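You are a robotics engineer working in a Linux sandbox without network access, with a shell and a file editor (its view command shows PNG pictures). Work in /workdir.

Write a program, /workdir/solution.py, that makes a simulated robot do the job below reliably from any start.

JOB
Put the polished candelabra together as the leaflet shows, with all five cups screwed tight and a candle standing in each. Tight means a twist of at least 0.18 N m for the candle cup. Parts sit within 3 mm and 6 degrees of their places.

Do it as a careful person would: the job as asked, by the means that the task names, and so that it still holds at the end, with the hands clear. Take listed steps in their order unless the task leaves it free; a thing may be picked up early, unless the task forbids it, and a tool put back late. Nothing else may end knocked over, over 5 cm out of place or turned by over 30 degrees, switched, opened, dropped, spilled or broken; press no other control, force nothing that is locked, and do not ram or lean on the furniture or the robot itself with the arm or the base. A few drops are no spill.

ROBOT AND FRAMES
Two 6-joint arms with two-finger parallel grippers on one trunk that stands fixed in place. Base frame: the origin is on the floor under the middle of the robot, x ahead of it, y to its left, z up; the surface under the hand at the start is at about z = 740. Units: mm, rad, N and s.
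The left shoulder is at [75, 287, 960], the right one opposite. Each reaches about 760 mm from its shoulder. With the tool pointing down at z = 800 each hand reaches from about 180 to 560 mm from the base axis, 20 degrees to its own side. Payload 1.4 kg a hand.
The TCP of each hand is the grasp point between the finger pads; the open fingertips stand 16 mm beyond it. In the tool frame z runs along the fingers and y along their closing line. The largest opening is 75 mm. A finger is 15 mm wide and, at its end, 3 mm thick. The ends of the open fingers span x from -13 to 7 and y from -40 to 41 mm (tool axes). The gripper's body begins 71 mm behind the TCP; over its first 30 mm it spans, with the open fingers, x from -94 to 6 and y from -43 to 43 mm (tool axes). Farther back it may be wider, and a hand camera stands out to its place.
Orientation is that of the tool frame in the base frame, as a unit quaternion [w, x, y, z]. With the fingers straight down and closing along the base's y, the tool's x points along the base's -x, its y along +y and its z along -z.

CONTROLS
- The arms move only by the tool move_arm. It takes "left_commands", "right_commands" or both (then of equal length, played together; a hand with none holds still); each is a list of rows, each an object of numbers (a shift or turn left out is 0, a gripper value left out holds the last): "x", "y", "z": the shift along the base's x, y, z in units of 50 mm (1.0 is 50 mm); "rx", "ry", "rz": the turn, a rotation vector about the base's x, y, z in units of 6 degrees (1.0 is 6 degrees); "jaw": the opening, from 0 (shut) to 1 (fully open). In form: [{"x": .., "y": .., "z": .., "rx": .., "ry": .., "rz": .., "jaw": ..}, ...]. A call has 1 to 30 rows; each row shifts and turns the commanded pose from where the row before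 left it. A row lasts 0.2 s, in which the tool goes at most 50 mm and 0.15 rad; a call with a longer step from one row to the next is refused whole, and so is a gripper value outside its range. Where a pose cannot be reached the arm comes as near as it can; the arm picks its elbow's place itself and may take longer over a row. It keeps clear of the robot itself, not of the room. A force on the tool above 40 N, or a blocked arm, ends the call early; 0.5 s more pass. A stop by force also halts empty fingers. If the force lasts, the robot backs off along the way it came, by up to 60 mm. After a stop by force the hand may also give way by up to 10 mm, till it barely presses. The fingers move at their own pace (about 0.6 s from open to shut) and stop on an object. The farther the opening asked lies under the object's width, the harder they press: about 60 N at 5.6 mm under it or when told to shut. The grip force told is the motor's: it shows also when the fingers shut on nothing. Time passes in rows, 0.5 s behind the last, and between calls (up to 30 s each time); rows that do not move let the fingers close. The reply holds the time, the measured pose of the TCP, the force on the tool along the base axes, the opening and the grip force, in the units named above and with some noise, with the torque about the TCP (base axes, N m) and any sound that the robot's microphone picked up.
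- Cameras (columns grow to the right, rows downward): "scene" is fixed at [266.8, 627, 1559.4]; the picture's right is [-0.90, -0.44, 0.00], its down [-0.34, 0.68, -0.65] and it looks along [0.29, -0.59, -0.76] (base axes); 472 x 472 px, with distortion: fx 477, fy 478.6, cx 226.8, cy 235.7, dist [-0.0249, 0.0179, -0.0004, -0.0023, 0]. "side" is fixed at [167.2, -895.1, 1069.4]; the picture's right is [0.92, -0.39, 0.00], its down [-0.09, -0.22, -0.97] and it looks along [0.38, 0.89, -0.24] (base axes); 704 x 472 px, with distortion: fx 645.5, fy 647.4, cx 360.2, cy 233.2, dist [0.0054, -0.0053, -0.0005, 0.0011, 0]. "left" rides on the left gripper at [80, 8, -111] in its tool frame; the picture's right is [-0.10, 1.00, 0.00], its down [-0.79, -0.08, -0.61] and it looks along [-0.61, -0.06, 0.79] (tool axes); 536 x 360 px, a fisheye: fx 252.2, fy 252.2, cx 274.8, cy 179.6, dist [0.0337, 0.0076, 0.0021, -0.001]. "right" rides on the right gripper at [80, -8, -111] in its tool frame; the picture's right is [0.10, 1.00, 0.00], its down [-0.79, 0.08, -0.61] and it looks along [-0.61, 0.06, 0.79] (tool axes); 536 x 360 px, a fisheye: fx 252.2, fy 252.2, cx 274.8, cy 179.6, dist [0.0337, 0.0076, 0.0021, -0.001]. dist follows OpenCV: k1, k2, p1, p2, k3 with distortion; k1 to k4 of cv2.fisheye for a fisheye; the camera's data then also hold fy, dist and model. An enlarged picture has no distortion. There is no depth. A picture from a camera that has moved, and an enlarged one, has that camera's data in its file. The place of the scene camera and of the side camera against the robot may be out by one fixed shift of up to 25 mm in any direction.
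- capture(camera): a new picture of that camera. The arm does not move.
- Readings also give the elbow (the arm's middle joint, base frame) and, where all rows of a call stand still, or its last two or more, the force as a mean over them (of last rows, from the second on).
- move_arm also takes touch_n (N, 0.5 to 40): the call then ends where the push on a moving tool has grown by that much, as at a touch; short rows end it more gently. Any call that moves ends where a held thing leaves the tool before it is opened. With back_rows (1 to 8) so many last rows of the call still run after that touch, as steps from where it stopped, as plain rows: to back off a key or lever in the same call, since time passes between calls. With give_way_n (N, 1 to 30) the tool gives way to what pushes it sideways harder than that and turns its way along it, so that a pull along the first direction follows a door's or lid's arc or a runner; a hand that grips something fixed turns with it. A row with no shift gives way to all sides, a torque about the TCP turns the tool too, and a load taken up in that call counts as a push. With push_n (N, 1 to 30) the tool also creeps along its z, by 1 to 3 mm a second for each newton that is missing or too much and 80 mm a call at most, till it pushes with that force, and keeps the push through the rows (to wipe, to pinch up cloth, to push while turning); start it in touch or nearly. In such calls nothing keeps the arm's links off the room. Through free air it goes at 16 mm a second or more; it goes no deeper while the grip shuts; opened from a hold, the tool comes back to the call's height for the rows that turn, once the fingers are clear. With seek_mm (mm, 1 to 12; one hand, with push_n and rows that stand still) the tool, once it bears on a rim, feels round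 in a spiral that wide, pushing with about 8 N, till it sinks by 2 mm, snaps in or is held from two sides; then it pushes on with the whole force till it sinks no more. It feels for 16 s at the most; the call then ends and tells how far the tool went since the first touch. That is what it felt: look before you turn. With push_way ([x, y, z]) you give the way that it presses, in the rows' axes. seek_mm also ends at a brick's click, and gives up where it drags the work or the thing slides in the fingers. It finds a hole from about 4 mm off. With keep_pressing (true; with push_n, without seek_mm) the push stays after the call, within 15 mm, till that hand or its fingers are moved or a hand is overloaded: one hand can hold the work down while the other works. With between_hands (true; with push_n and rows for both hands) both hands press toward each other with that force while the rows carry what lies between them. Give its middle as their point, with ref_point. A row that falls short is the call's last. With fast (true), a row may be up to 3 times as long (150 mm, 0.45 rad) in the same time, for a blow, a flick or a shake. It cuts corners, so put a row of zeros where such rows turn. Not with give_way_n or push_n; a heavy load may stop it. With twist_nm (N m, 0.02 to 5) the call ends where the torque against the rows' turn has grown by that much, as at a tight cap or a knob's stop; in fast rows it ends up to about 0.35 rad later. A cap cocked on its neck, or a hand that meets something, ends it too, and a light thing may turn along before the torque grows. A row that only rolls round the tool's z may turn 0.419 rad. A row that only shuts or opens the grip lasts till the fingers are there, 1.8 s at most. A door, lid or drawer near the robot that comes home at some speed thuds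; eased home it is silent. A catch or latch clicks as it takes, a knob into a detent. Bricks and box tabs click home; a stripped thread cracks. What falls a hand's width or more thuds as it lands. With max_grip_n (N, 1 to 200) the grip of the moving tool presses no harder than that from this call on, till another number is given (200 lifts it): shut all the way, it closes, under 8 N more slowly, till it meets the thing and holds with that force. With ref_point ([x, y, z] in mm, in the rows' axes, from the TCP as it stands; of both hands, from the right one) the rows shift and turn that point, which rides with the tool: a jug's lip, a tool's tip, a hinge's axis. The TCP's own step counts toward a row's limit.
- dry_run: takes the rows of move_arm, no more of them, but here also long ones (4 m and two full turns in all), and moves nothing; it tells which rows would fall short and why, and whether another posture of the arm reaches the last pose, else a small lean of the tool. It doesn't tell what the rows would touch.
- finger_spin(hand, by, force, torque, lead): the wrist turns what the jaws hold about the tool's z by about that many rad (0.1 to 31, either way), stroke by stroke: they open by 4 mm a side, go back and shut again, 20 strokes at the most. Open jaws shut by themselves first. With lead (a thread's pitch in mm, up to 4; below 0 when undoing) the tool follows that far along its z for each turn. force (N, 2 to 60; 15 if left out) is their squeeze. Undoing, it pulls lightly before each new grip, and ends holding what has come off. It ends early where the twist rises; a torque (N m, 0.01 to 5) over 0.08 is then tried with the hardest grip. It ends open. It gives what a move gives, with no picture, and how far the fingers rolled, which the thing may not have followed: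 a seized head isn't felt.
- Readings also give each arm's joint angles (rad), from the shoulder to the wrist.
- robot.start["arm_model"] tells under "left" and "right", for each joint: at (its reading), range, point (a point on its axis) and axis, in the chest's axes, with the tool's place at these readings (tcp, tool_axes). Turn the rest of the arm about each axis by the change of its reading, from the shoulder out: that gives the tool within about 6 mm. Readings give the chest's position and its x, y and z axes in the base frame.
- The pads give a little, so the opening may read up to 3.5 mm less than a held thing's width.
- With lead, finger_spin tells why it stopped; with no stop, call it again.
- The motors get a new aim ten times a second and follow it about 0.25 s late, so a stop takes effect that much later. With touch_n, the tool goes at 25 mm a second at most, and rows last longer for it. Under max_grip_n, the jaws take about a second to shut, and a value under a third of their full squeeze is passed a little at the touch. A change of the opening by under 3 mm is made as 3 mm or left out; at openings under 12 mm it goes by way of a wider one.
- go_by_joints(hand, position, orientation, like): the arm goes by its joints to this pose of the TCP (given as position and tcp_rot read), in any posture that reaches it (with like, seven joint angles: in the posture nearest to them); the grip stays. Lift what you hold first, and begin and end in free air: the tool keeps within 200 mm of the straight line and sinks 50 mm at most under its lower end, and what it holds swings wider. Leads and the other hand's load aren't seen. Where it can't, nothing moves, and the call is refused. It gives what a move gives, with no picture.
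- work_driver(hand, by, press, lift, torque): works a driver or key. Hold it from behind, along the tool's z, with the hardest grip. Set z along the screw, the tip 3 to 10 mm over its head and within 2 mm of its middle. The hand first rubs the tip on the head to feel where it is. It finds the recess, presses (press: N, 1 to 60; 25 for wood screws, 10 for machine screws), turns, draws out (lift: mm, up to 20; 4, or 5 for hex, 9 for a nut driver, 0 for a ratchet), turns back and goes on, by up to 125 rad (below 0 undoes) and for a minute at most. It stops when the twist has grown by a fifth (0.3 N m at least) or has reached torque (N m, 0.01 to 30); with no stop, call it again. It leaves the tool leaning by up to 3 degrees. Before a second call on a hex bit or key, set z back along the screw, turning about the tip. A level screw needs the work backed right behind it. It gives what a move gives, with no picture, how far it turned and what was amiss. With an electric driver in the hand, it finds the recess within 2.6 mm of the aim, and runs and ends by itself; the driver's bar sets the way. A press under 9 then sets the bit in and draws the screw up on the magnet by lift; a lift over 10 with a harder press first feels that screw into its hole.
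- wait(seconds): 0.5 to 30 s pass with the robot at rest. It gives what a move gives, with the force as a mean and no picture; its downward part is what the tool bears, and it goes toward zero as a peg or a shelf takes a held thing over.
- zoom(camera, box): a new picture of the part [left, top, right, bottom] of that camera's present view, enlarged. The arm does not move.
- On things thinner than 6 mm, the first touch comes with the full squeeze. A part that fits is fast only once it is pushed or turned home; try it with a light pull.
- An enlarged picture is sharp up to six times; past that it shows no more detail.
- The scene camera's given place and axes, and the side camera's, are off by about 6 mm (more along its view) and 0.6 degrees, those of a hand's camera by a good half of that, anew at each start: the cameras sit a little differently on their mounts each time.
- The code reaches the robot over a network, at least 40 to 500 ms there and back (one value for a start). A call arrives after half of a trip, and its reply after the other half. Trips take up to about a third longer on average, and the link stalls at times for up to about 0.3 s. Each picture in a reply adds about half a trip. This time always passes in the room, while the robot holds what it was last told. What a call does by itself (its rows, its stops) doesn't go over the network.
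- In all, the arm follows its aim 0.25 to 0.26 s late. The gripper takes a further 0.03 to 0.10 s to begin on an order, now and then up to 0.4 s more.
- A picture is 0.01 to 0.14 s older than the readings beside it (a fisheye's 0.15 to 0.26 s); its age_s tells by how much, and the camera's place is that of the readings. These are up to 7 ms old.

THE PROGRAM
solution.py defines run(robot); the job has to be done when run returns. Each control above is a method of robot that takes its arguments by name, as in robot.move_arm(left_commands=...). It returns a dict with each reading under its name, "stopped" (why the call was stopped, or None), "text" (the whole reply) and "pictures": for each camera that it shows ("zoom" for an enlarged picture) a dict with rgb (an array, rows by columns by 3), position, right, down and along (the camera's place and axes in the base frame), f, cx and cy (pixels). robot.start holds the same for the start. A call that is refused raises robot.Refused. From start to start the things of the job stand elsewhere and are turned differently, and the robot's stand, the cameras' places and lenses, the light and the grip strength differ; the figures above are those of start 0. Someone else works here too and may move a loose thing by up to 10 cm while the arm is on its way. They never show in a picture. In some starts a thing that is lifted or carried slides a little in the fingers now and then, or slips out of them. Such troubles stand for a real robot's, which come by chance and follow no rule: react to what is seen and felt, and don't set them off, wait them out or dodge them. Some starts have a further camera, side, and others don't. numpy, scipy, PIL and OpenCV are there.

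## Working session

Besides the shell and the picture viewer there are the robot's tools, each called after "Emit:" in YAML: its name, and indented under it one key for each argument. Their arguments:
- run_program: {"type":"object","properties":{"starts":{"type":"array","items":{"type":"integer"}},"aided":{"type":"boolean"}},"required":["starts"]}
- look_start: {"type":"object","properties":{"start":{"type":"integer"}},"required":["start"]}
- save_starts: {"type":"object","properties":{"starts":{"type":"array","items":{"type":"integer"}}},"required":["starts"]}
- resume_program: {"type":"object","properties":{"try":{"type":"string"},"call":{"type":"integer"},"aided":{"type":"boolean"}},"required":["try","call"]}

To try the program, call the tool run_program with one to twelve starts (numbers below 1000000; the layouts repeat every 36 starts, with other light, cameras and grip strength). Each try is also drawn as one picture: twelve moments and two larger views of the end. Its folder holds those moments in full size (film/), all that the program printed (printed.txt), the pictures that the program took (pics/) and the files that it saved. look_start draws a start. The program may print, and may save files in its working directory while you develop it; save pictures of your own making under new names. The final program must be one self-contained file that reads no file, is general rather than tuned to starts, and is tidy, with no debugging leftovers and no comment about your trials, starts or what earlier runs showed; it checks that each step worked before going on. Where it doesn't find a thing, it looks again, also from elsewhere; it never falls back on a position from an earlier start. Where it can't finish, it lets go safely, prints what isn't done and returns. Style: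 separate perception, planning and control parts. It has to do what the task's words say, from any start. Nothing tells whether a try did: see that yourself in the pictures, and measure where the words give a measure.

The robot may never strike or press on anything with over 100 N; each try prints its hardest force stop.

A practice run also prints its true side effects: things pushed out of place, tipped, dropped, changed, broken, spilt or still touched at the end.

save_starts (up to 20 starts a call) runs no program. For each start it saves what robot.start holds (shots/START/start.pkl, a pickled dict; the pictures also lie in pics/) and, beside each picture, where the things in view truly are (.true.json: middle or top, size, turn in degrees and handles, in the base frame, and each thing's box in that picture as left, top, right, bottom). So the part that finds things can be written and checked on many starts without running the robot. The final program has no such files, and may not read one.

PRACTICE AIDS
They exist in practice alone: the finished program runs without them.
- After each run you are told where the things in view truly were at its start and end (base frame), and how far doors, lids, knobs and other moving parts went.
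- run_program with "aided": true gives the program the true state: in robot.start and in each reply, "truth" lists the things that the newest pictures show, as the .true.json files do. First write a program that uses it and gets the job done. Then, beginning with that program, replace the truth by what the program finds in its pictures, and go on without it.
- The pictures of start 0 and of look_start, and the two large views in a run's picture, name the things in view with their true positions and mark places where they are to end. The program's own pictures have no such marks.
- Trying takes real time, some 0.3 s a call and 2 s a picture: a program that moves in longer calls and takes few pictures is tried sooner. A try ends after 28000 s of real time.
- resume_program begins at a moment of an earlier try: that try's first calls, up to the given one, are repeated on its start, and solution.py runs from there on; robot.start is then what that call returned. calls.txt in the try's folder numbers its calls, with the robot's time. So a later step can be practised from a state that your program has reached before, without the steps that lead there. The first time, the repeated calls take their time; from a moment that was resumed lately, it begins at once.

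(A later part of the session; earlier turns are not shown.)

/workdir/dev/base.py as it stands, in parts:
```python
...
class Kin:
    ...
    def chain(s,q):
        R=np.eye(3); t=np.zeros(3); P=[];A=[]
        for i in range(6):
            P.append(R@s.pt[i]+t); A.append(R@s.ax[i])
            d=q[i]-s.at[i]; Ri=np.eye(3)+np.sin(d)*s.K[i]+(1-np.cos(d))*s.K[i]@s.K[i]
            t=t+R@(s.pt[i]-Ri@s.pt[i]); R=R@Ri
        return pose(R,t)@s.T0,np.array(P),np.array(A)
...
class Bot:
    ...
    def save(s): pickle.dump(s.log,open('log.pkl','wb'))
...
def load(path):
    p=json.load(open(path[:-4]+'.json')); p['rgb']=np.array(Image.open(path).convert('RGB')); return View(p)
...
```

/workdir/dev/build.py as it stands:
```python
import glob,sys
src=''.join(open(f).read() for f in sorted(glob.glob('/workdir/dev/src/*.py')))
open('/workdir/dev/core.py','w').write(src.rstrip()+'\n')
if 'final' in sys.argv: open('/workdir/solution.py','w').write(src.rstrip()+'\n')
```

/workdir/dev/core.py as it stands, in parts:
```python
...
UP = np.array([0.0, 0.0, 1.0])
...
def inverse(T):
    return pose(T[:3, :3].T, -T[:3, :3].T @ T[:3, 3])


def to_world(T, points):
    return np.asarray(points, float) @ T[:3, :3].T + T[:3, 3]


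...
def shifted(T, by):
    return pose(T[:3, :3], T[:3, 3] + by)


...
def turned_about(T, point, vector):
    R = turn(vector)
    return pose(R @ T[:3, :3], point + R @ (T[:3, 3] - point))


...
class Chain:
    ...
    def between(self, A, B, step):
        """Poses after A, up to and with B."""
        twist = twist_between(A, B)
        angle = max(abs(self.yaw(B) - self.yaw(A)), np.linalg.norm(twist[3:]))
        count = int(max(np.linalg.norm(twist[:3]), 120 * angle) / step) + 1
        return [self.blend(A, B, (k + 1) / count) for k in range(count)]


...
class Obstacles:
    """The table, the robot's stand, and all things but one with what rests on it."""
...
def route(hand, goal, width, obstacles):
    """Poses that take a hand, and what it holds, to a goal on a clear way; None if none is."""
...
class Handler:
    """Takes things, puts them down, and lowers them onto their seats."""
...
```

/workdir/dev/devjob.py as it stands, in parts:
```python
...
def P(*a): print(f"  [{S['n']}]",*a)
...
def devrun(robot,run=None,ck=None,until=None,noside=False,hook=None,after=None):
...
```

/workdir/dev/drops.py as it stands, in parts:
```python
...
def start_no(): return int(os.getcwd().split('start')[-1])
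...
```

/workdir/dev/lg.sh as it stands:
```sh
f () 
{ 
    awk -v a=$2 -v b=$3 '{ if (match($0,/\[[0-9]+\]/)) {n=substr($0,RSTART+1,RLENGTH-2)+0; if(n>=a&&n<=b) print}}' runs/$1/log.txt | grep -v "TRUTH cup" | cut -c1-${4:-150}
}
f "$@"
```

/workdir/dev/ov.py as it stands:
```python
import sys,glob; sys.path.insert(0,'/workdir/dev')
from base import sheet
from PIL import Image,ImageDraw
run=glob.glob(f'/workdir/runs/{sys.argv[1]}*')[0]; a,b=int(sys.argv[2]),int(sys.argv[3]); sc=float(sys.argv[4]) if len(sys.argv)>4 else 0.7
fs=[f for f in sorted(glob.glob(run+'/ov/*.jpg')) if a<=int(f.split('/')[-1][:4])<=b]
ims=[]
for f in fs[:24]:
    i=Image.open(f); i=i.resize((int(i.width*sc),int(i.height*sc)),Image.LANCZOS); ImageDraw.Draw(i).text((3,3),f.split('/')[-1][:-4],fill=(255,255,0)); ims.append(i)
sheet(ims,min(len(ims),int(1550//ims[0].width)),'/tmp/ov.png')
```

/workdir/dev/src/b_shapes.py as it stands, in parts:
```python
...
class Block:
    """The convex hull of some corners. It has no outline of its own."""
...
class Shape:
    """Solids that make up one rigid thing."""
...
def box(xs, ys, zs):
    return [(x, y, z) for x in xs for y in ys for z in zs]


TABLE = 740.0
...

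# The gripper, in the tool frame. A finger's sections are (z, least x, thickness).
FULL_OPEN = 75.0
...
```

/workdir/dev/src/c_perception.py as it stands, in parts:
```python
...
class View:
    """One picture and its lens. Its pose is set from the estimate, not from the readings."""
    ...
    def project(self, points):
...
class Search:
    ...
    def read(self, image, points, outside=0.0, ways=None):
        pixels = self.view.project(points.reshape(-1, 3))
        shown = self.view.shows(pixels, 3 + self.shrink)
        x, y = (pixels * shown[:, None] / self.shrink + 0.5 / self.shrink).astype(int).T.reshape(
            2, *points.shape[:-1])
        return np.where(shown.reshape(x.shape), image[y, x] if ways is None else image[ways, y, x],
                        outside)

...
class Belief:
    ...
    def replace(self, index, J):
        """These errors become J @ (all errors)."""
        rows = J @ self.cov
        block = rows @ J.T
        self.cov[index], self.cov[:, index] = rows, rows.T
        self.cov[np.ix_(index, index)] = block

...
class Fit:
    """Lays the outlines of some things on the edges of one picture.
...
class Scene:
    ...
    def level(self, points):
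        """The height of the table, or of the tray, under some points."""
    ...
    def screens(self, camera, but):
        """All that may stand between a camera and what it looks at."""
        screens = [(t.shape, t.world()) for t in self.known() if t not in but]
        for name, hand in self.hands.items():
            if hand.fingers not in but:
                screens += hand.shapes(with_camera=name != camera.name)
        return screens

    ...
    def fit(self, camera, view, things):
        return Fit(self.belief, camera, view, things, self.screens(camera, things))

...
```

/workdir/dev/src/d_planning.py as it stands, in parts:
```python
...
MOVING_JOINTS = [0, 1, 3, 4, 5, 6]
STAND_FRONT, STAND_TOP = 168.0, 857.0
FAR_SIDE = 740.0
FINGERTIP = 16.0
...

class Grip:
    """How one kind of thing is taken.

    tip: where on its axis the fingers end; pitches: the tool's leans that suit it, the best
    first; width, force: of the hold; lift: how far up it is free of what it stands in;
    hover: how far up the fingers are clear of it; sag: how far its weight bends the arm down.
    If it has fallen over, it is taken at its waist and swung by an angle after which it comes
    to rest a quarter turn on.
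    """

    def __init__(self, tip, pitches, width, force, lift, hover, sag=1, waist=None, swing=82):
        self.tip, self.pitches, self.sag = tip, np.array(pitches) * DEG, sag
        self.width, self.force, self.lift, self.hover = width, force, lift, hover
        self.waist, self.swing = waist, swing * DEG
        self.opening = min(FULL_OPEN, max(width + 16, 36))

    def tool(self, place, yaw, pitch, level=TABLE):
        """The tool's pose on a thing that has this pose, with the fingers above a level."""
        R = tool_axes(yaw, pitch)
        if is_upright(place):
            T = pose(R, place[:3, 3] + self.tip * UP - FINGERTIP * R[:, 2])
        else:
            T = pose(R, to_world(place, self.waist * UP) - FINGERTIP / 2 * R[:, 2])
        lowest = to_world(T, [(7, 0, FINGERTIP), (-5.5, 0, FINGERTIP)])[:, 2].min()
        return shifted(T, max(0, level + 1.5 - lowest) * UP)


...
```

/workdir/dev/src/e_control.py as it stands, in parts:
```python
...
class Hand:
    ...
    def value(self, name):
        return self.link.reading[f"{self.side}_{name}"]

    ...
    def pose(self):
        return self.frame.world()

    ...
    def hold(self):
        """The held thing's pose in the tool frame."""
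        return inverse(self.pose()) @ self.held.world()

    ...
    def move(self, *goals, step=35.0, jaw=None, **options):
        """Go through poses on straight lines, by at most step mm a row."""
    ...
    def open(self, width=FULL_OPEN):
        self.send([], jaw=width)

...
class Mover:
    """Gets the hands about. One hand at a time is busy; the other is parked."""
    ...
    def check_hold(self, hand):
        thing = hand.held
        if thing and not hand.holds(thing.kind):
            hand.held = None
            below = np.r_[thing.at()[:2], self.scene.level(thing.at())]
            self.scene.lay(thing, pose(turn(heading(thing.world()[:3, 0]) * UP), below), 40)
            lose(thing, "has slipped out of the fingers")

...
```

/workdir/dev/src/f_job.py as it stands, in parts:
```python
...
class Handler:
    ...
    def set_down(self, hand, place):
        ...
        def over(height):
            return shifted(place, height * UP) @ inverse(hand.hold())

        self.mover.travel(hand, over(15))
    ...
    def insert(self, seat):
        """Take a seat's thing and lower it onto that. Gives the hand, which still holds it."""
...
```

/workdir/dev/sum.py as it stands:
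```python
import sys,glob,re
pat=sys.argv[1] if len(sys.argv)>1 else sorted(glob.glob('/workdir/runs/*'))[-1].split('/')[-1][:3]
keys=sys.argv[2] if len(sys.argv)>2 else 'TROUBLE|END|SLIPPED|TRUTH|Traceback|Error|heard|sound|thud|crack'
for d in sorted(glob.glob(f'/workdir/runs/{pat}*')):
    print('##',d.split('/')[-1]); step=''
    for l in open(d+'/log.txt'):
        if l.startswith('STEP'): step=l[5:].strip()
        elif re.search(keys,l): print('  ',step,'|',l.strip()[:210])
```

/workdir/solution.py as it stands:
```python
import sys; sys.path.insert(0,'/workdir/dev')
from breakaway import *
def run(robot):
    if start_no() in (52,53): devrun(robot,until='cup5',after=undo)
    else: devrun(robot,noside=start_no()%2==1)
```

Emit:
run_program:
  starts: [52,53,72,73,75,77]
  aided: true

```text
start 52: the program ran to its end; ended at 1528 s after 882 calls; force stops 0; side effects: none; picture: runs/025_start52/film.png
truly, at the start (base frame, mm): candelabra foot middle [480.0, 29.0, 816.0], turned -88.0 degrees; brass collar middle [358.0, 130.0, 750.0], turned -73.0 degrees; brass baluster middle [327.0, 192.0, 761.0], turned -84.0 degrees; brass sleeve middle [343.0, 299.0, 757.0], turned -66.0 degrees; brass arm cross middle [583.0, 254.0, 765.0], turned -44.0 degrees; drip pan middle [441.0, -100.0, 762.0], turned -94.0 degrees; red candle middle [516.0, -105.0, 793.0], turned -94.0 degrees; drip pan middle [437.0, -165.0, 762.0], turned -94.0 degrees; red candle middle [512.0, -170.0, 793.0], turned -94.0 degrees; drip pan middle [433.0, -230.0, 762.0], turned -94.0 degrees; red candle middle [508.0, -235.0, 793.0], turned -94.0 degrees; drip pan middle [428.0, -295.0, 762.0], turned -94.0 degrees; red candle middle [503.0, -300.0, 793.0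], turned -94.0 degrees; drip pan middle [424.0, -359.0, 762.0], turned -94.0 degrees; red candle middle [499.0, -364.0, 793.0], turned -94.0 degrees; candle cup middle [367.0, -95.0, 768.0], turned -94.0 degrees
truly, at the end (base frame, mm): candelabra foot middle [281.0, 32.0, 816.0], turned -109.0 degrees; brass collar middle [281.0, 32.0, 772.0], turned -14.0 degrees; brass baluster middle [280.0, 32.0, 803.0], turned -24.0 degrees; brass sleeve middle [280.0, 32.0, 863.0], turned -108.0 degrees; brass arm cross middle [280.0, 32.0, 830.0], turned -118.0 degrees; drip pan middle [281.0, 32.0, 884.0], turned -97.0 degrees; red candle middle [516.0, -105.0, 793.0], turned -94.0 degrees; drip pan middle [321.0, 107.0, 846.0], turned -112.0 degrees; red candle middle [512.0, -170.0, 793.0], turned -94.0 degrees; drip pan middle [206.0, 72.0, 846.0], turned 0.0 degrees; red candle middle [508.0, -235.0, 793.0], turned -94.0 degrees; drip pan middle [354.0, -9.0, 846.0], turned 17.0 degrees; red candle middle [503.0, -300.0, 793.0], turned -94.0 degrees; drip pan middle [240.0, -44.0, 846.0], turned 63.0 degrees; red candle middle [499.0, -364.0, 793.0], turned -94.0 degrees; candle cup middle [281.0, 32.0, 901.0], turned 32.0 degrees
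done

start 53: the program ran to its end; ended at 1485 s after 836 calls; force stops 0; side effects: none; picture: runs/025_start53/film.png
truly, at the start (base frame, mm): candelabra foot middle [477.0, 15.0, 816.0], turned -82.0 degrees; brass collar middle [374.0, 114.0, 750.0], turned -102.0 degrees; brass baluster middle [364.0, 192.0, 761.0], turned -79.0 degrees; brass sleeve middle [339.0, 331.0, 757.0], turned -78.0 degrees; brass arm cross middle [583.0, 294.0, 765.0], turned -48.0 degrees; drip pan middle [479.0, -107.0, 762.0], turned -93.0 degrees; red candle middle [554.0, -111.0, 793.0], turned -93.0 degrees; drip pan middle [475.0, -171.0, 762.0], turned -93.0 degrees; red candle middle [550.0, -176.0, 793.0], turned -93.0 degrees; drip pan middle [471.0, -236.0, 762.0], turned -93.0 degrees; red candle middle [546.0, -241.0, 793.0], turned -93.0 degrees; drip pan middle [467.0, -301.0, 762.0], turned -93.0 degrees; red candle middle [542.0, -306.0, 793.0], turned -93.0 degrees; drip pan middle [464.0, -366.0, 762.0], turned -93.0 degrees; red candle middle [538.0, -371.0, 793.0], turned -93.0 degrees; candle cup middle [404.0, -102.0, 768.0], turned -93.0 degrees
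truly, at the end (base frame, mm): candelabra foot middle [285.0, 14.0, 816.0], turned -101.0 degrees; brass collar middle [285.0, 13.0, 772.0], turned -35.0 degrees; brass baluster middle [285.0, 13.0, 803.0], turned -21.0 degrees; brass sleeve middle [285.0, 13.0, 863.0], turned -176.0 degrees; brass arm cross middle [285.0, 13.0, 830.0], turned -124.0 degrees; drip pan middle [285.0, 13.0, 884.0], turned -113.0 degrees; red candle middle [554.0, -111.0, 793.0], turned -93.0 degrees; drip pan middle [332.0, 84.0, 846.0], turned -117.0 degrees; red candle middle [550.0, -176.0, 793.0], turned -93.0 degrees; drip pan middle [215.0, 61.0, 846.0], turned 5.0 degrees; red candle middle [546.0, -241.0, 793.0], turned -93.0 degrees; drip pan middle [355.0, -35.0, 846.0], turned 20.0 degrees; red candle middle [542.0, -306.0, 793.0], turned -93.0 degrees; drip pan middle [238.0, -57.0, 846.0], turned -113.0 degrees; red candle middle [539.0, -370.0, 793.0], turned -93.0 degrees; candle cup middle [285.0, 14.0, 901.0], turned 16.0 degrees
done

start 72: the program ran to its end; ended at 1612 s after 819 calls; force stops 0; side effects: none; picture: runs/025_start72/film.png
truly, at the start (base frame, mm): candelabra foot middle [560.0, 41.0, 816.0], turned -106.0 degrees; brass collar middle [337.0, 119.0, 750.0], turned -128.0 degrees; brass baluster middle [418.0, 253.0, 761.0], turned -80.0 degrees; brass sleeve middle [361.0, 271.0, 757.0], turned -60.0 degrees; brass arm cross middle [573.0, 294.0, 765.0], turned -63.0 degrees; drip pan middle [428.0, -130.0, 762.0], turned -68.0 degrees; red candle middle [498.0, -101.0, 793.0], turned -68.0 degrees; drip pan middle [453.0, -190.0, 762.0], turned -68.0 degrees; red candle middle [522.0, -161.0, 793.0], turned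 -68.0 degrees; drip pan middle [478.0, -250.0, 762.0], turned -68.0 degrees; red candle middle [547.0, -221.0, 793.0], turned -68.0 degrees; drip pan middle [503.0, -310.0, 762.0], turned -68.0 degrees; red candle middle [572.0, -282.0, 793.0], turned -68.0 degrees; drip pan middle [527.0, -370.0, 762.0], turned -68.0 degrees; red candle middle [597.0, -342.0, 793.0], turned -68.0 degrees; candle cup middle [359.0, -158.0, 768.0], turned -68.0 degrees
truly, at the end (base frame, mm): candelabra foot middle [297.0, -3.0, 816.0], turned -137.0 degrees; brass collar middle [296.0, -3.0, 772.0], turned -58.0 degrees; brass baluster middle [297.0, -4.0, 803.0], turned 161.0 degrees; brass sleeve middle [297.0, -3.0, 863.0], turned -149.0 degrees; brass arm cross middle [296.0, -3.0, 830.0], turned -137.0 degrees; drip pan middle [297.0, -3.0, 884.0], turned -122.0 degrees; red candle middle [358.0, 55.0, 902.0], turned -41.0 degrees; drip pan middle [358.0, 54.0, 846.0], turned -2.0 degrees; red candle middle [239.0, 59.0, 902.0], turned -20.0 degrees; drip pan middle [238.0, 58.0, 846.0], turned -8.0 degrees; red candle middle [354.0, -66.0, 902.0], turned -38.0 degrees; drip pan middle [354.0, -65.0, 846.0], turned 0.0 degrees; red candle middle [234.0, -61.0, 902.0], turned -13.0 degrees; drip pan middle [235.0, -61.0, 846.0], turned 2.0 degrees; red candle middle [296.0, -3.0, 940.0], turned -11.0 degrees; candle cup middle [297.0, -3.0, 901.0], turned -72.0 degrees
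done

start 73: the program ran to its end; ended at 1666 s after 801 calls; force stops 0; side effects: none; picture: runs/025_start73/film.png
truly, at the start (base frame, mm): candelabra foot middle [468.0, 48.0, 816.0], turned -75.0 degrees; brass collar middle [395.0, 192.0, 750.0], turned -98.0 degrees; brass baluster middle [331.0, 147.0, 761.0], turned -112.0 degrees; brass sleeve middle [352.0, 276.0, 757.0], turned -57.0 degrees; brass arm cross middle [574.0, 307.0, 765.0], turned -44.0 degrees; drip pan middle [543.0, -138.0, 762.0], turned -83.0 degrees; red candle middle [618.0, -129.0, 793.0], turned -83.0 degrees; drip pan middle [551.0, -203.0, 762.0], turned -83.0 degrees; red candle middle [626.0, -194.0, 793.0], turned -83.0 degrees; drip pan middle [559.0, -267.0, 762.0], turned -83.0 degrees; red candle middle [633.0, -258.0, 793.0], turned -83.0 degrees; drip pan middle [566.0, -332.0, 762.0], turned -83.0 degrees; red candle middle [641.0, -323.0, 793.0], turned -83.0 degrees; drip pan middle [574.0, -396.0, 762.0], turned -83.0 degrees; red candle middle [648.0, -388.0, 793.0], turned -83.0 degrees; candle cup middle [469.0, -147.0, 768.0], turned -83.0 degrees
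truly, at the end (base frame, mm): candelabra foot middle [293.0, -1.0, 816.0], turned -95.0 degrees; brass collar middle [294.0, 0.0, 772.0], turned 148.0 degrees; brass baluster middle [293.0, -1.0, 803.0], turned 157.0 degrees; brass sleeve middle [293.0, -1.0, 863.0], turned -96.0 degrees; brass arm cross middle [293.0, -1.0, 830.0], turned -136.0 degrees; drip pan middle [294.0, -1.0, 884.0], turned -119.0 degrees; red candle middle [354.0, 58.0, 902.0], turned -51.0 degrees; drip pan middle [354.0, 59.0, 846.0], turned -4.0 degrees; red candle middle [234.0, 59.0, 902.0], turned -41.0 degrees; drip pan middle [234.0, 59.0, 846.0], turned -13.0 degrees; red candle middle [353.0, -62.0, 902.0], turned -59.0 degrees; drip pan middle [353.0, -61.0, 846.0], turned 8.0 degrees; red candle middle [233.0, -60.0, 902.0], turned -28.0 degrees; drip pan middle [233.0, -60.0, 846.0], turned 2.0 degrees; red candle middle [294.0, -1.0, 940.0], turned -23.0 degrees; candle cup middle [293.0, -1.0, 901.0], turned -87.0 degrees
done

start 75: the program ran to its end; ended at 1567 s after 790 calls; force stops 0; side effects: none; picture: runs/025_start75/film.png
truly, at the start (base frame, mm): candelabra foot middle [511.0, 49.0, 816.0], turned -84.0 degrees; brass collar middle [384.0, 51.0, 750.0], turned -106.0 degrees; brass baluster middle [312.0, 179.0, 761.0], turned -58.0 degrees; brass sleeve middle [405.0, 195.0, 757.0], turned -83.0 degrees; brass arm cross middle [585.0, 298.0, 765.0], turned -71.0 degrees; drip pan middle [572.0, -106.0, 762.0], turned -110.0 degrees; red candle middle [643.0, -131.0, 793.0], turned -110.0 degrees; drip pan middle [550.0, -167.0, 762.0], turned -110.0 degrees; red candle middle [621.0, -192.0, 793.0], turned -110.0 degrees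; drip pan middle [528.0, -228.0, 762.0], turned -110.0 degrees; red candle middle [599.0, -253.0, 793.0], turned -110.0 degrees; drip pan middle [506.0, -289.0, 762.0], turned -110.0 degrees; red candle middle [576.0, -315.0, 793.0], turned -110.0 degrees; drip pan middle [484.0, -350.0, 762.0], turned -110.0 degrees; red candle middle [554.0, -376.0, 793.0], turned -110.0 degrees; candle cup middle [502.0, -80.0, 768.0], turned -110.0 degrees
truly, at the end (base frame, mm): candelabra foot middle [290.0, -16.0, 816.0], turned -112.0 degrees; brass collar middle [289.0, -17.0, 772.0], turned -44.0 degrees; brass baluster middle [290.0, -16.0, 803.0], turned 2.0 degrees; brass sleeve middle [289.0, -16.0, 863.0], turned -112.0 degrees; brass arm cross middle [289.0, -16.0, 830.0], turned -136.0 degrees; drip pan middle [290.0, -16.0, 884.0], turned -130.0 degrees; red candle middle [351.0, 43.0, 902.0], turned -66.0 degrees; drip pan middle [350.0, 43.0, 846.0], turned -135.0 degrees; red candle middle [230.0, 44.0, 902.0], turned -57.0 degrees; drip pan middle [230.0, 44.0, 846.0], turned -30.0 degrees; red candle middle [349.0, -77.0, 902.0], turned -76.0 degrees; drip pan middle [348.0, -78.0, 846.0], turned 7.0 degrees; red candle middle [228.0, -76.0, 902.0], turned -54.0 degrees; drip pan middle [229.0, -75.0, 846.0], turned -140.0 degrees; red candle middle [290.0, -16.0, 940.0], turned -50.0 degrees; candle cup middle [290.0, -16.0, 901.0], turned -104.0 degrees
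done

start 77: the program ran to its end; ended at 1572 s after 807 calls; force stops 1, the hardest at 44 N; side effects: none; picture: runs/025_start77/film.png
truly, at the start (base frame, mm): candelabra foot middle [533.0, 28.0, 816.0], turned -92.0 degrees; brass collar middle [338.0, 72.0, 750.0], turned -61.0 degrees; brass baluster middle [420.0, 245.0, 761.0], turned -95.0 degrees; brass sleeve middle [389.0, 301.0, 757.0], turned -64.0 degrees; brass arm cross middle [566.0, 276.0, 765.0], turned -35.0 degrees; drip pan middle [537.0, -132.0, 762.0], turned -93.0 degrees; red candle middle [612.0, -137.0, 793.0], turned -93.0 degrees; drip pan middle [533.0, -197.0, 762.0], turned -93.0 degrees; red candle middle [608.0, -202.0, 793.0], turned -93.0 degrees; drip pan middle [529.0, -262.0, 762.0], turned -93.0 degrees; red candle middle [604.0, -267.0, 793.0], turned -93.0 degrees; drip pan middle [525.0, -327.0, 762.0], turned -93.0 degrees; red candle middle [600.0, -331.0, 793.0], turned -93.0 degrees; drip pan middle [521.0, -392.0, 762.0], turned -93.0 degrees; red candle middle [596.0, -396.0, 793.0], turned -93.0 degrees; candle cup middle [462.0, -128.0, 768.0], turned -93.0 degrees
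truly, at the end (base frame, mm): candelabra foot middle [280.0, -22.0, 816.0], turned -119.0 degrees; brass collar middle [279.0, -22.0, 772.0], turned 12.0 degrees; brass baluster middle [280.0, -22.0, 803.0], turned -43.0 degrees; brass sleeve middle [280.0, -22.0, 863.0], turned -81.0 degrees; brass arm cross middle [280.0, -22.0, 830.0], turned -136.0 degrees; drip pan middle [280.0, -22.0, 884.0], turned -132.0 degrees; red candle middle [341.0, 37.0, 902.0], turned -59.0 degrees; drip pan middle [341.0, 37.0, 846.0], turned -7.0 degrees; red candle middle [221.0, 39.0, 902.0], turned -39.0 degrees; drip pan middle [221.0, 40.0, 846.0], turned -14.0 degrees; red candle middle [338.0, -84.0, 902.0], turned -59.0 degrees; drip pan middle [339.0, -84.0, 846.0], turned 7.0 degrees; red candle middle [219.0, -81.0, 902.0], turned -36.0 degrees; drip pan middle [220.0, -81.0, 846.0], turned -127.0 degrees; red candle middle [280.0, -22.0, 940.0], turned -31.0 degrees; candle cup middle [280.0, -22.0, 901.0], turned -89.0 degrees
done
```

```bash
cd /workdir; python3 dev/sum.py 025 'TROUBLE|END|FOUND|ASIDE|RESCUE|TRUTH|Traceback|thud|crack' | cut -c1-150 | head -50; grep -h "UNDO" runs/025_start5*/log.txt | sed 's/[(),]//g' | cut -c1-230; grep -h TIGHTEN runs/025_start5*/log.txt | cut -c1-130
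```

```text
## 025_start52
   the collar | [91] TROUBLE Trouble('the collar does not go down')
   the collar | [110] TROUBLE Trouble('the collar does not go down')
   the baluster | [164] TROUBLE Trouble('the baluster does not go down')
   the baluster | [180] TROUBLE Trouble('the baluster does not go down')
   cup 5 of 5 | [668] TROUBLE Trouble('the cup has slipped out of the fingers')
   cup 5 of 5 | [677] FOUND cup [ 351.31 -352.74  750.  ] [-0.  0.  1.]
   undo cup 5 of 5 | END done real 3121 cpu 136 {'zoom': (264, 247), 'move_arm': (609, 2691), 'capture': (9, 10)}
## 025_start53
   the cross | [141] TROUBLE Trouble('the cross does not go down')
   undo cup 5 of 5 | END done real 3144 cpu 128 {'zoom': (236, 213), 'move_arm': (592, 2758), 'capture': (8, 7)}
## 025_start72
   the baluster | [100] TRUTH baluster moved [418.0, 253.0, 761.0] [396.0, 202.0, 761.0] tilt 0
   the baluster | [101] TROUBLE Trouble('the baluster is not where it was')
   the baluster | [109] FOUND baluster [392.97 201.81 740.  ] [ 0. -0.  1.]
   moving the hands clear | END done real 3019 cpu 151 {'zoom': (289, 295), 'move_arm': (521, 2521), 'capture': (9, 9)}
## 025_start73
   moving the hands clear | END done real 3017 cpu 149 {'zoom': (254, 284), 'move_arm': (540, 2532), 'capture': (7, 8)}
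## 025_start75
   pan 3 of 5 | [230] move_arm: heard: thud
   pan 3 of 5 | [231] TROUBLE Trouble('the pan has slipped out of the fingers')
   pan 3 of 5 | [238] FOUND pan [ 555.64 -230.06  750.  ] [-0.  0.  1.]
   moving the hands clear | END done real 2975 cpu 148 {'zoom': (258, 248), 'move_arm': (524, 2525), 'capture': (8, 9)}
## 025_start77
   pan 5 of 5 | [281] TROUBLE Trouble('the place of the pan does not show')
   pan 5 of 5 | [288] TROUBLE Trouble('the place of the pan does not show')
   pan 5 of 5 | [295] TROUBLE Trouble('the place of the pan does not show')
   pan 5 of 5 | [302] TROUBLE Trouble('the place of the pan does not show')
   pan 5 of 5 | [303] ASIDE pan
   pan 5 of 5 | [323] TROUBLE Trouble('the pan has slipped out of the fingers')
   pan 5 of 5 | [330] FOUND pan [ 273.68 -215.88  740.  ] [-0.  0.  1.]
   moving the hands clear | END done real 2810 cpu 146 {'zoom': (269, 282), 'move_arm': (530, 2335), 'capture': (8, 8)}
  [767] UNDO cup 1 of 5 [0 0.0 1 -0.37 4 -0.37 8 -0.33 12 -0.28 15 -0.27 19 -0.27 22 -0.21 26 -0.19 29 -0.17 33 -0.15 37 -0.11 40 -0.15 44 -0.11 47 -0.1 51 -0.08 54 -0.02 58 -0.03 61 -0.05] F [-0.9 2.1 6.2]
  [795] UNDO cup 2 of 5 [0 0.04 3 -0.13 5 -0.3 8 -0.37 11 -0.32 15 -0.23 19 -0.11 23 -0.1 27 -0.12 30 -0.04 33 -0.07 37 -0.02 40 -0.08 43 -0.06 47 -0.02 51 -0.05 54 -0.01 57 -0.04 61 -0.03] F [-0.4 -0.1 6.2]
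  [822] UNDO cup 3 of 5 [0 0.05 2 -0.27 4 -0.39 7 -0.43 11 -0.41 14 -0.46 18 -0.43 21 -0.43 25 -0.33 29 -0.24 33 -0.21 36 -0.16 40 -0.11 44 -0.05 47 -0.04 51 -0.05 54 -0.04 57 -0.07 61 -0.04] F [-2.6 3.9 6.6]
  [851] UNDO cup 4 of 5 [0 0.08 3 -0.1 6 -0.11 9 -0.23 12 -0.32 15 -0.31 19 -0.34 22 -0.33 26 -0.23 30 -0.21 34 -0.14 37 -0.15 41 -0.08 44 -0.11 48 -0.06 51 -0.11 54 -0.06 58 -0.1 61 -0.08] F [-1.1 -2.6 1.5]
  [880] UNDO cup 5 of 5 [0 -0.07 2 -0.2 4 -0.39 8 -0.31 12 -0.28 16 -0.17 20 -0.09 23 -0.07 27 -0.09 30 -0.04 34 -0.09 37 -0.09 41 -0.06 44 -0.06 47 -0.07 51 -0.07 54 -0.06 58 -0.04 61 -0.09] F [-0.1 -2.0 5.3]
  [719] UNDO cup 1 of 5 [0 -0.04 1 -0.33 5 -0.34 8 -0.26 12 -0.27 15 -0.22 19 -0.21 23 -0.21 26 -0.15 29 -0.11 33 -0.11 37 -0.16 40 -0.14 44 -0.08 47 -0.03 51 -0.06 54 -0.07 58 -0.08 61 -0.08] F [2.3 -2.4 6.5]
  [749] UNDO cup 2 of 5 [0 -0.02 2 -0.2 5 -0.28 8 -0.33 11 -0.28 15 -0.17 19 -0.2 22 -0.3 25 -0.35 28 -0.38 32 -0.3 36 -0.22 39 -0.13 44 -0.05 47 -0.13 51 -0.05 54 -0.08 58 -0.04 61 -0.04] F [-2.0 3.2 3.7]
  [777] UNDO cup 3 of 5 [0 -0.01 1 -0.36 4 -0.4 8 -0.31 12 -0.22 15 -0.15 19 -0.15 23 -0.1 27 -0.03 30 -0.08 33 -0.07 37 -0.1 40 -0.1 43 -0.05 47 -0.06 51 -0.04 54 -0.05 57 -0.06 61 -0.01] F [-2.1 4.3 7.2]
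  [806] UNDO cup 4 of 5 [0 0.02 2 -0.2 5 -0.15 8 -0.33 11 -0.4 14 -0.39 18 -0.3 22 -0.21 26 -0.19 30 -0.11 33 -0.14 37 -0.08 40 -0.08 44 -0.09 47 -0.06 51 -0.01 54 -0.08 57 -0.08 61 -0.07] F [1.4 2.0 4.3]
  [834] UNDO cup 5 of 5 [0 0.01 1 -0.22 4 -0.45 7 -0.37 12 -0.22 15 -0.19 19 -0.12 23 -0.12 26 -0.08 30 -0.03 33 -0.08 36 -0.03 40 -0.06 44 -0.07 47 -0.05 51 -0.05 53 -0.05 58 -0.07 60 -0.1] F [-1.5 -3.2 2.6]
  [453] TIGHTEN True idle 0.07 h -1.2 turn 36 [-0.05, 0.19, 0.18, 0.24, 0.2, 0.27, 0.3, 0.33, 0.33, 0.43, 0.44] side [0.05 0.37]
  [528] TIGHTEN True idle 0.04 h -0.1 turn 21 [-0.08, 0.15, 0.09, 0.19, 0.26, 0.34, 0.45] side [ 1.46 -0.26]
  [591] TIGHTEN True idle 0.06 h -0.5 turn 16 [-0.08, 0.23, 0.26, 0.36, 0.44, 0.53] side [0.39 0.85]
  [656] TIGHTEN True idle 0.06 h -0.2 turn 12 [-0.11, 0.22, 0.33, 0.37, 0.46] side [ 0.75 -0.44]
  [738] TIGHTEN True idle 0.06 h 0.4 turn 21 [-0.03, 0.14, 0.23, 0.15, 0.29, 0.37, 0.44] side [1.27 0.57]
  [418] TIGHTEN True idle 0.03 h -2.2 turn 44 [-0.06, 0.22, 0.18, 0.2, 0.24, 0.3, 0.31, 0.24, 0.11, 0.27, 0.32, 0.39, 0.41] side [
  [490] TIGHTEN True idle 0.07 h -0.6 turn 28 [-0.12, 0.23, 0.31, 0.33, 0.29, 0.17, 0.25, 0.4, 0.47] side [1.31 3.19]
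  [558] TIGHTEN True idle 0.04 h -0.1 turn 20 [-0.05, 0.19, 0.2, 0.17, 0.29, 0.36, 0.43] side [1.22 0.49]
  [628] TIGHTEN True idle 0.04 h -0.7 turn 12 [-0.07, 0.17, 0.27, 0.45, 0.46] side [0.58 0.22]
  [689] TIGHTEN True idle 0.06 h -0.4 turn 12 [-0.04, 0.23, 0.32, 0.39, 0.47] side [-0.57 -0.21]
```

```bash
cd /workdir; bash dev/lg.sh 025_start77 270 345 160 | head -60; grep -n "STOPPED" runs/025_start77/log.txt | grep -v "as much as was asked\|twist\|torque" | cut -c1-220 | head; python3 dev/ov.py 025_start77 277 281 0.7
```

```text
   [270] right pan f=1110 score 0.78 n=753 chi=1.2 d=[ 0.2 -0.4 -0. ] [ 0.2 -0.1 -0. ]
   [275] right pan f=1095 score 0.81 n=673 chi=0.9 d=[0.1 0.3 0.4] [-0.1  0.2 -0. ]
  [275] took pan right pitch 40/40 w 47.1 in hand [-0.93 -0.   14.44] axis [ 0. -0.  1.]
   [277] right pan f=1115 score 0.78 n=673 chi=0.4 d=[-0.1 -0.1  0. ] [-0.  0. -0.]
   [278] right foot+8 f=412 score 0.53 n=885 chi=1.3 d=[-0.4  0.3 -0.2] [ 0.   0.1 -0. ]
   [280] scene pan+9 f=3114 score 0.77 rest 0.76/812 n=953 chi=1.9 d=[-0.1 -0.1 -0.5] [-0.   0.1 -0. ]
   [281] right pan+9 f=807 score 0.50 rest 0.36/430 n=706 chi=1.8 d=[ 0.1  0.  -0. ] [ 0.  -0.1 -0. ]
  [281] TROUBLE Trouble('the place of the pan does not show')
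   [284] right pan f=1127 score 0.78 n=673 chi=0.2 d=[-0.1 -0.   0. ] [-0.  0. -0.]
   [285] right foot+8 f=406 score 0.53 n=915 chi=0.9 d=[-0.2  0.  -0.2] [0. 0. 0.]
   [287] scene pan+9 f=3114 score 0.77 rest 0.76/807 n=950 chi=1.2 d=[ 0.3 -0.2 -0.2] [-0.   0.1  0. ]
   [288] right pan+9 f=814 score 0.51 rest 0.36/434 n=714 chi=0.8 d=[-0. -0.  0.] [ 0.  -0.1  0. ]
  [288] TROUBLE Trouble('the place of the pan does not show')
   [291] right pan f=1127 score 0.79 n=673 chi=0.2 d=[-0.1 -0.   0. ] [-0.  0. -0.]
   [292] right foot+8 f=416 score 0.52 n=908 chi=0.7 d=[ 0.1  0.2 -0. ] [ 0. -0. -0.]
   [294] scene pan+9 f=3114 score 0.77 rest 0.76/802 n=943 chi=0.9 d=[-0.   0.2  0.1] [-0.1 -0.   0. ]
   [295] right pan+9 f=808 score 0.51 rest 0.38/436 n=713 chi=1.0 d=[-0. -0.  0.] [ 0.  -0.1 -0. ]
  [295] TROUBLE Trouble('the place of the pan does not show')
   [298] right pan f=1127 score 0.78 n=671 chi=0.2 d=[-0.1 -0.  -0. ] [-0.   0.1 -0. ]
   [299] right foot+8 f=411 score 0.53 n=913 chi=1.2 d=[-0.3  0.4  0.1] [ 0. -0.  0.]
   [301] scene pan+9 f=3114 score 0.78 rest 0.76/802 n=945 chi=1.0 d=[0.1 0.1 0.2] [-0. -0. -0.]
   [302] right pan+9 f=800 score 0.53 rest 0.41/439 n=714 chi=1.1 d=[0. 0. 0.] [ 0.  -0.1 -0. ]
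  [302] TROUBLE Trouble('the place of the pan does not show')
  [303] ASIDE pan
   [304] right pan f=1127 score 0.76 n=671 chi=0.2 d=[-0. -0.  0.] [-0.   0.1 -0. ]
  [304] set down pan [ 309.99 -210.    740.01] [ 0. -0.  1.]
   [306] right pan f=1127 score 0.78 n=673 chi=0.4 d=[ 0.   0.1 -0.1] [ 0. -0. -0.]
   [308] STOPPED: stopped in row 8 (right hand): the force on the tool passed its limit at 44 N (the readings are from after the stop)
   [312] right pan f=868 score 0.85 n=629 chi=0.6 d=[ 0.7 -1.2 -0. ] [0.1 0.  0. ]
   [314] right pan f=1182 score 0.76 n=790 chi=0.8 d=[-0.4  0.5 -0. ] [ 0.   0.1 -0. ]
   [316] right pan f=1123 score 0.79 n=786 chi=1.8 d=[-0.2 -0.7 -0.2] [0. 0. 0.]
   [321] right pan f=1093 score 0.76 n=700 chi=1.2 d=[0.3 0.6 0.1] [-0.2 -0.2  0. ]
  [321] took pan right pitch 20/20 w 46.9 in hand [ 1.27 -0.03 19.99] axis [-0.  0.  1.]
   [322] STOPPED: stopped in row 5 (right hand): the held thing left the tool
  [323] TROUBLE Trouble('the pan has slipped out of the fingers')
  [325] FIND pan [ 288.87 -184.08  740.  ]
   [330] right pan f=1069 score 0.72 n=582 chi=0.8 d=[-1.5 -2.   0.4] [-0.  0. -0.]
   [330] identify pan by right: True [([289.0, -184.0, 740.0], 1), ([306.0, -210.0, 740.0], 1), ([275.0, -214.0, 740.0], 1), ([275.0, -214.0, 749.0], -1)] [0.02
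  [330] FOUND pan [ 273.68 -215.88  740.  ] [-0.  0.  1.] 
   [332] right pan f=1191 score 0.76 n=790 chi=1.0 d=[-0.7  0.1 -0.3] [-0.  0.  0.]
   [334] right pan f=1112 score 0.80 n=786 chi=1.2 d=[0.  0.5 0.1] [-0. -0.  0.]
   [338] right pan f=1097 score 0.79 n=698 chi=0.6 d=[-0.2 -0.3 -0.1] [ 0.2  0.  -0. ]
  [338] took pan right pitch 20/20 w 46.8 in hand [ 1.09  0.04 18.64] axis [-0. -0.  1.]
   [340] right pan f=1119 score 0.76 n=698 chi=0.8 d=[-0.1 -0.   0.1] [ 0.1  0.  -0. ]
   [341] right foot+8 f=455 score 0.70 n=865 chi=1.1 d=[0.5 0.2 0.1] [ 0. -0. -0.]
   [343] scene pan+9 f=3114 score 0.76 rest 0.75/567 n=738 chi=0.8 d=[0.1 0.2 0. ] [-0.1 -0.  -0. ]
   [344] right pan+9 f=722 score 0.75 rest 0.68/589 n=1098 chi=1.6 d=[ 0.1  0.  -0.1] [ 0.  0. -0.]
  [344] aligned [0.19 0.38 4.15] doubt [0.12 0.17 0.15] in hand [ 1.08  0.05 18.63]
  [345] inserted [ 0.84 -0.22 -1.23] [0.11 0.16] F [-0.4, -0.7, 3.6]
207:   [308] STOPPED: stopped in row 8 (right hand): the force on the tool passed its limit at 44 N (the readings are from after the stop)
213:   [322] STOPPED: stopped in row 5 (right hand): the held thing left the tool
```

View /tmp/ov.png

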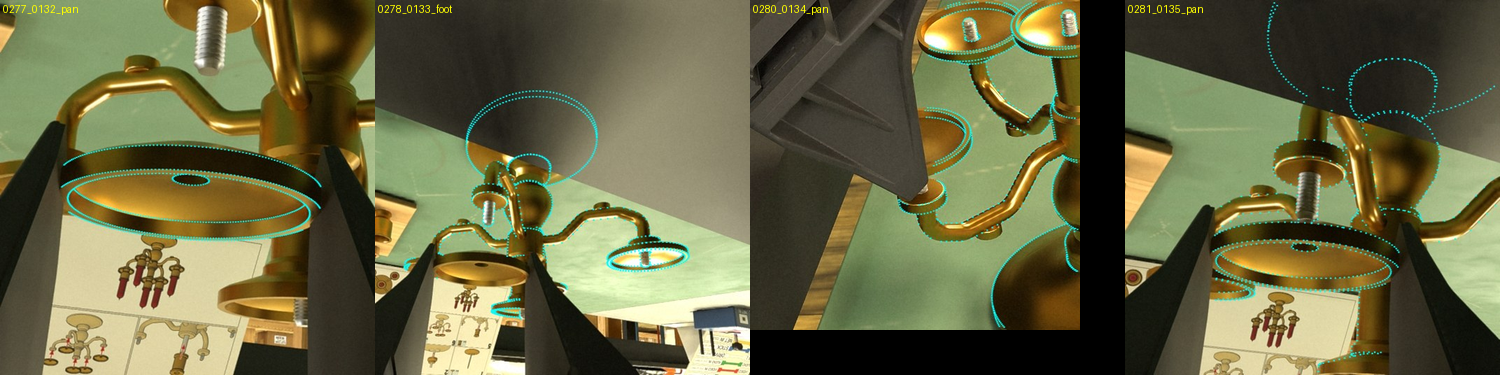

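```bash
cd /workdir; sed -n 1,120p dev/src/b_shapes.py | sed -n '85,121p'; python3 - <<'E'
def sub(p,a,b):
    s=open(p).read(); assert s.count(a)==1,(p,a,s.count(a)); open(p,'w').write(s.replace(a,b))
B='dev/src/b_shapes.py'; C='dev/src/c_perception.py'; D='dev/src/d_planning.py'; J='dev/src/f_job.py'
sub(D,'STAND_FRONT, STAND_TOP = 168.0, 857.0\n','')
sub(B,'''# The gripper, in the tool frame.''','''# The robot's stand, in the base frame.
STAND_FRONT, STAND_TOP = 168.0, 857.0
STAND = Shape(Block(box((0, STAND_FRONT), (-350, 350), (TABLE, STAND_TOP))))

# The gripper, in the tool frame.''')
sub(C,'''        return Fit(self.belief, camera, view, things, self.screens(camera, things))''','''        screens = self.screens(camera, things) + [(STAND, pose())]
        return Fit(self.belief, camera, view, things, screens)''')
sub(D,'''        lowest = to_world(T, [(7, 0, FINGERTIP), (-5.5, 0, FINGERTIP)])[:, 2].min()
        return shifted(T, max(0, level + 1.5 - lowest) * UP)
''','''        return kept_above(T, level)
''')
sub(D,'''class Grip:
''','''def kept_above(T, level):
    """A tool's pose, raised if need be so that the fingertips stay just above a level."""
    lowest = to_world(T, [(7, 0, FINGERTIP), (-5.5, 0, FINGERTIP)])[:, 2].min()
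    return shifted(T, max(0, level + 1.5 - lowest) * UP)


class Grip:
''')
sub(J,'''            return shifted(place, height * UP) @ inverse(hand.hold())
''','''            return shifted(kept_above(place @ inverse(hand.hold()), TABLE), height * UP)
''')
E
python3 dev/build.py; cat > /tmp/s.py <<'E'
import sys; sys.path.insert(0,'/workdir/dev')
from harness import *
ims=[]
for s in (0,3,7):
    st=pickle.load(open(f'/workdir/shots/{s}/start.pkl','rb'))
    for c in ('scene','side'):
        v=View(st['pictures'][c]); im=v.rgb.copy()
        pts=np.array([(168,y,857) for y in range(-350,351,10)]+[(x,y,857) for x in range(0,168,10) for y in (-350,350)],float)
        for p in v.project(pts): cv2.circle(im,(int(p[0]),int(p[1])),2,(255,0,255),-1)
        ims.append(cv2.resize(im,(int(im.shape[1]*300/im.shape[0]),300)))
Image.fromarray(np.hstack(ims[:4])).save('/tmp/ov.png')
E
python3 /tmp/s.py
```

```text
            tangents.append(np.tile(unit(b - a), (count, 1)))
        return np.vstack(points), np.vstack(tangents)

    def outline(self, eye, step):
        if not self.radius:
            return self.walk(step)
        points, tangents = self.walk(2 * step)
        side = unit(np.cross(tangents, points - eye)) * self.radius
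        return np.vstack([points + side, points - side]), np.vstack([tangents, tangents])

    def hides(self, points, ray, far):
        gap = self.axis - points[:, None]
        t = (gap * ray[:, None]).sum(2)
        return ((t > 0) & ((gap ** 2).sum(2) - t * t < (0.93 * self.radius) ** 2)).any(1)


class Block:
    """The convex hull of some corners. It has no outline of its own."""

    def __init__(self, corners):
        self.cloud = np.array(corners, float)
        self.planes = np.unique(ConvexHull(self.cloud).equations.round(6), axis=0)

    def outline(self, eye, step):
        return np.zeros((0, 3)), np.zeros((0, 3))

    def distance(self, points):
        return (points @ self.planes[:, :3].T + self.planes[:, 3]).max(1)

    def hides(self, points, ray, far):
        height = points @ self.planes[:, :3].T + self.planes[:, 3] - 0.8
        rate = ray @ self.planes[:, :3].T + 1e-12
        t = -height / rate
        enter = np.where(rate < 0, t, -np.inf).max(1)
        leave = np.where(rate > 0, t, np.inf).min(1)
        return np.maximum(enter, 0) < np.minimum(leave, far)
```

View /tmp/ov.png

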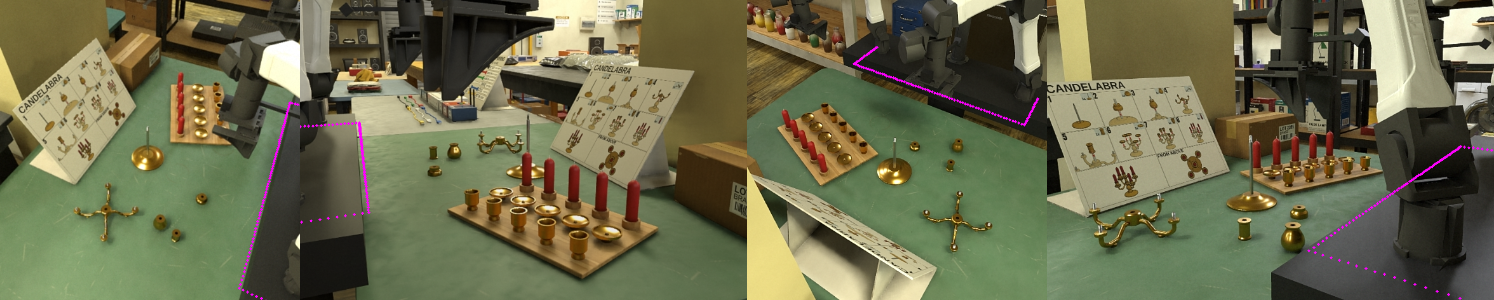

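```bash
cd /workdir; sed -i 's/(-350, 350), (TABLE, STAND_TOP)/(-430, 430), (TABLE, STAND_TOP)/' dev/src/b_shapes.py; python3 dev/build.py; cat > /tmp/z.py <<'E'
import pickle,glob,numpy as np
for d in sorted(glob.glob('/workdir/runs/02[045]_*')):
    try: calls=pickle.load(open(d+'/calls.pkl','rb'))
    except Exception: continue
    for i,(n,name,k,r) in enumerate(calls):
        if r.get('stopped') and 'left the tool' in r['stopped']:
            side='left' if 'left_commands' in k else 'right'
            prev=[c for c in calls[:i] if side+'_position' in c[3]]
            sh=[c for c in prev if 'max_grip_n' in c[2]][-1]
            print(d[-11:],n,r['stopped'][11:18],'of',len(k[side+'_commands']),'grip',sh[2]['max_grip_n'],'at',sh[3][side+'_position'],'from',prev[-1][3][side+'_position'],'to',r[side+'_position'],'t since grip %.0f'%(r['clock']-sh[3]['clock']))
E
python3 /tmp/z.py
```

```text
020_start10 208 row 6 ( of 6 grip 15 at [441.9, -111.8, 775.5] from [441.9, -111.8, 775.5] to [442.4, -111.4, 789.3] t since grip 3
024_start44 86 row 5 ( of 20 grip 25 at [362.3, 116.4, 768.3] from [363.5, 116.3, 780.2] to [317.0, 115.9, 883.8] t since grip 6
024_start51 164 row 10  of 19 grip 20 at [376.6, 232.8, 764.4] from [376.2, 232.8, 777.1] to [353.9, 174.4, 937.7] t since grip 4
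025_start52 667 row 6 ( of 20 grip 25 at [344.2, -353.6, 781.1] from [342.0, -352.7, 793.8] to [343.1, -350.2, 904.0] t since grip 4
025_start75 230 row 9 ( of 25 grip 15 at [526.3, -230.2, 778.1] from [525.2, -230.8, 791.2] to [479.8, -183.7, 933.3] t since grip 6
025_start77 322 row 5 ( of 14 grip 15 at [305.1, -217.7, 758.2] from [303.8, -217.5, 773.2] to [286.5, -192.3, 854.0] t since grip 4
```

```bash
cd /workdir; cat > dev/slips.py <<'E'
"dev: let things fall early in a carry, in the course of the whole job"
from drops import *
def inject(p={},default=0.35):
    rng=np.random.default_rng(start_no()+int(time.time())%1000)
    _pu=Handler.pick_up; _tr=Mover.travel
    def pick_up(self,thing,*a):
        _pu(self,thing,*a)
        if not getattr(thing,'used',0): thing.used=1; thing.slip=rng.random()<p.get(thing.kind,default)
    def travel(self,hand,goal,jaw=None):
        th=hand.held
        if th and getattr(th,'slip',0):
            th.slip=0
            way=route(hand,goal,hand.value('width'),Obstacles(self.scene,th))
            if way:
                fine=[T for A,B in zip([hand.pose()]+way,way) for T in hand.frame.chain.between(A,B,8)]
                k=min(int(rng.uniform(1,11)),len(fine)-1)
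                T=fine[k]; T=turned_about(T,T[:3,3],T[:3,1]*rng.uniform(-8,8)*DEG)
                hand.move(*fine[3:k:4],T); P('INJECT',th.kind,'from',th.at(),'rise %.0f'%(th.at()[2]-th.haunts[0][2,3]))
                hand.open(hand.value('width')+9)
                if fine[k+4:]: hand.move(*fine[k+4:k+13:4])
                self.check_hold(hand)
        return _tr(self,hand,goal,jaw)
    Handler.pick_up=pick_up; Mover.travel=travel
E
cat > solution.py <<'E'
import sys; sys.path.insert(0,'/workdir/dev')
from slips import *
def run(robot):
    inject({'candle':0.5,'foot':0.15})
    devrun(robot,noside=start_no()%2==1)
E
python3 -c "import sys; sys.path.insert(0,'dev'); import slips"
```

```text
(no output)
```

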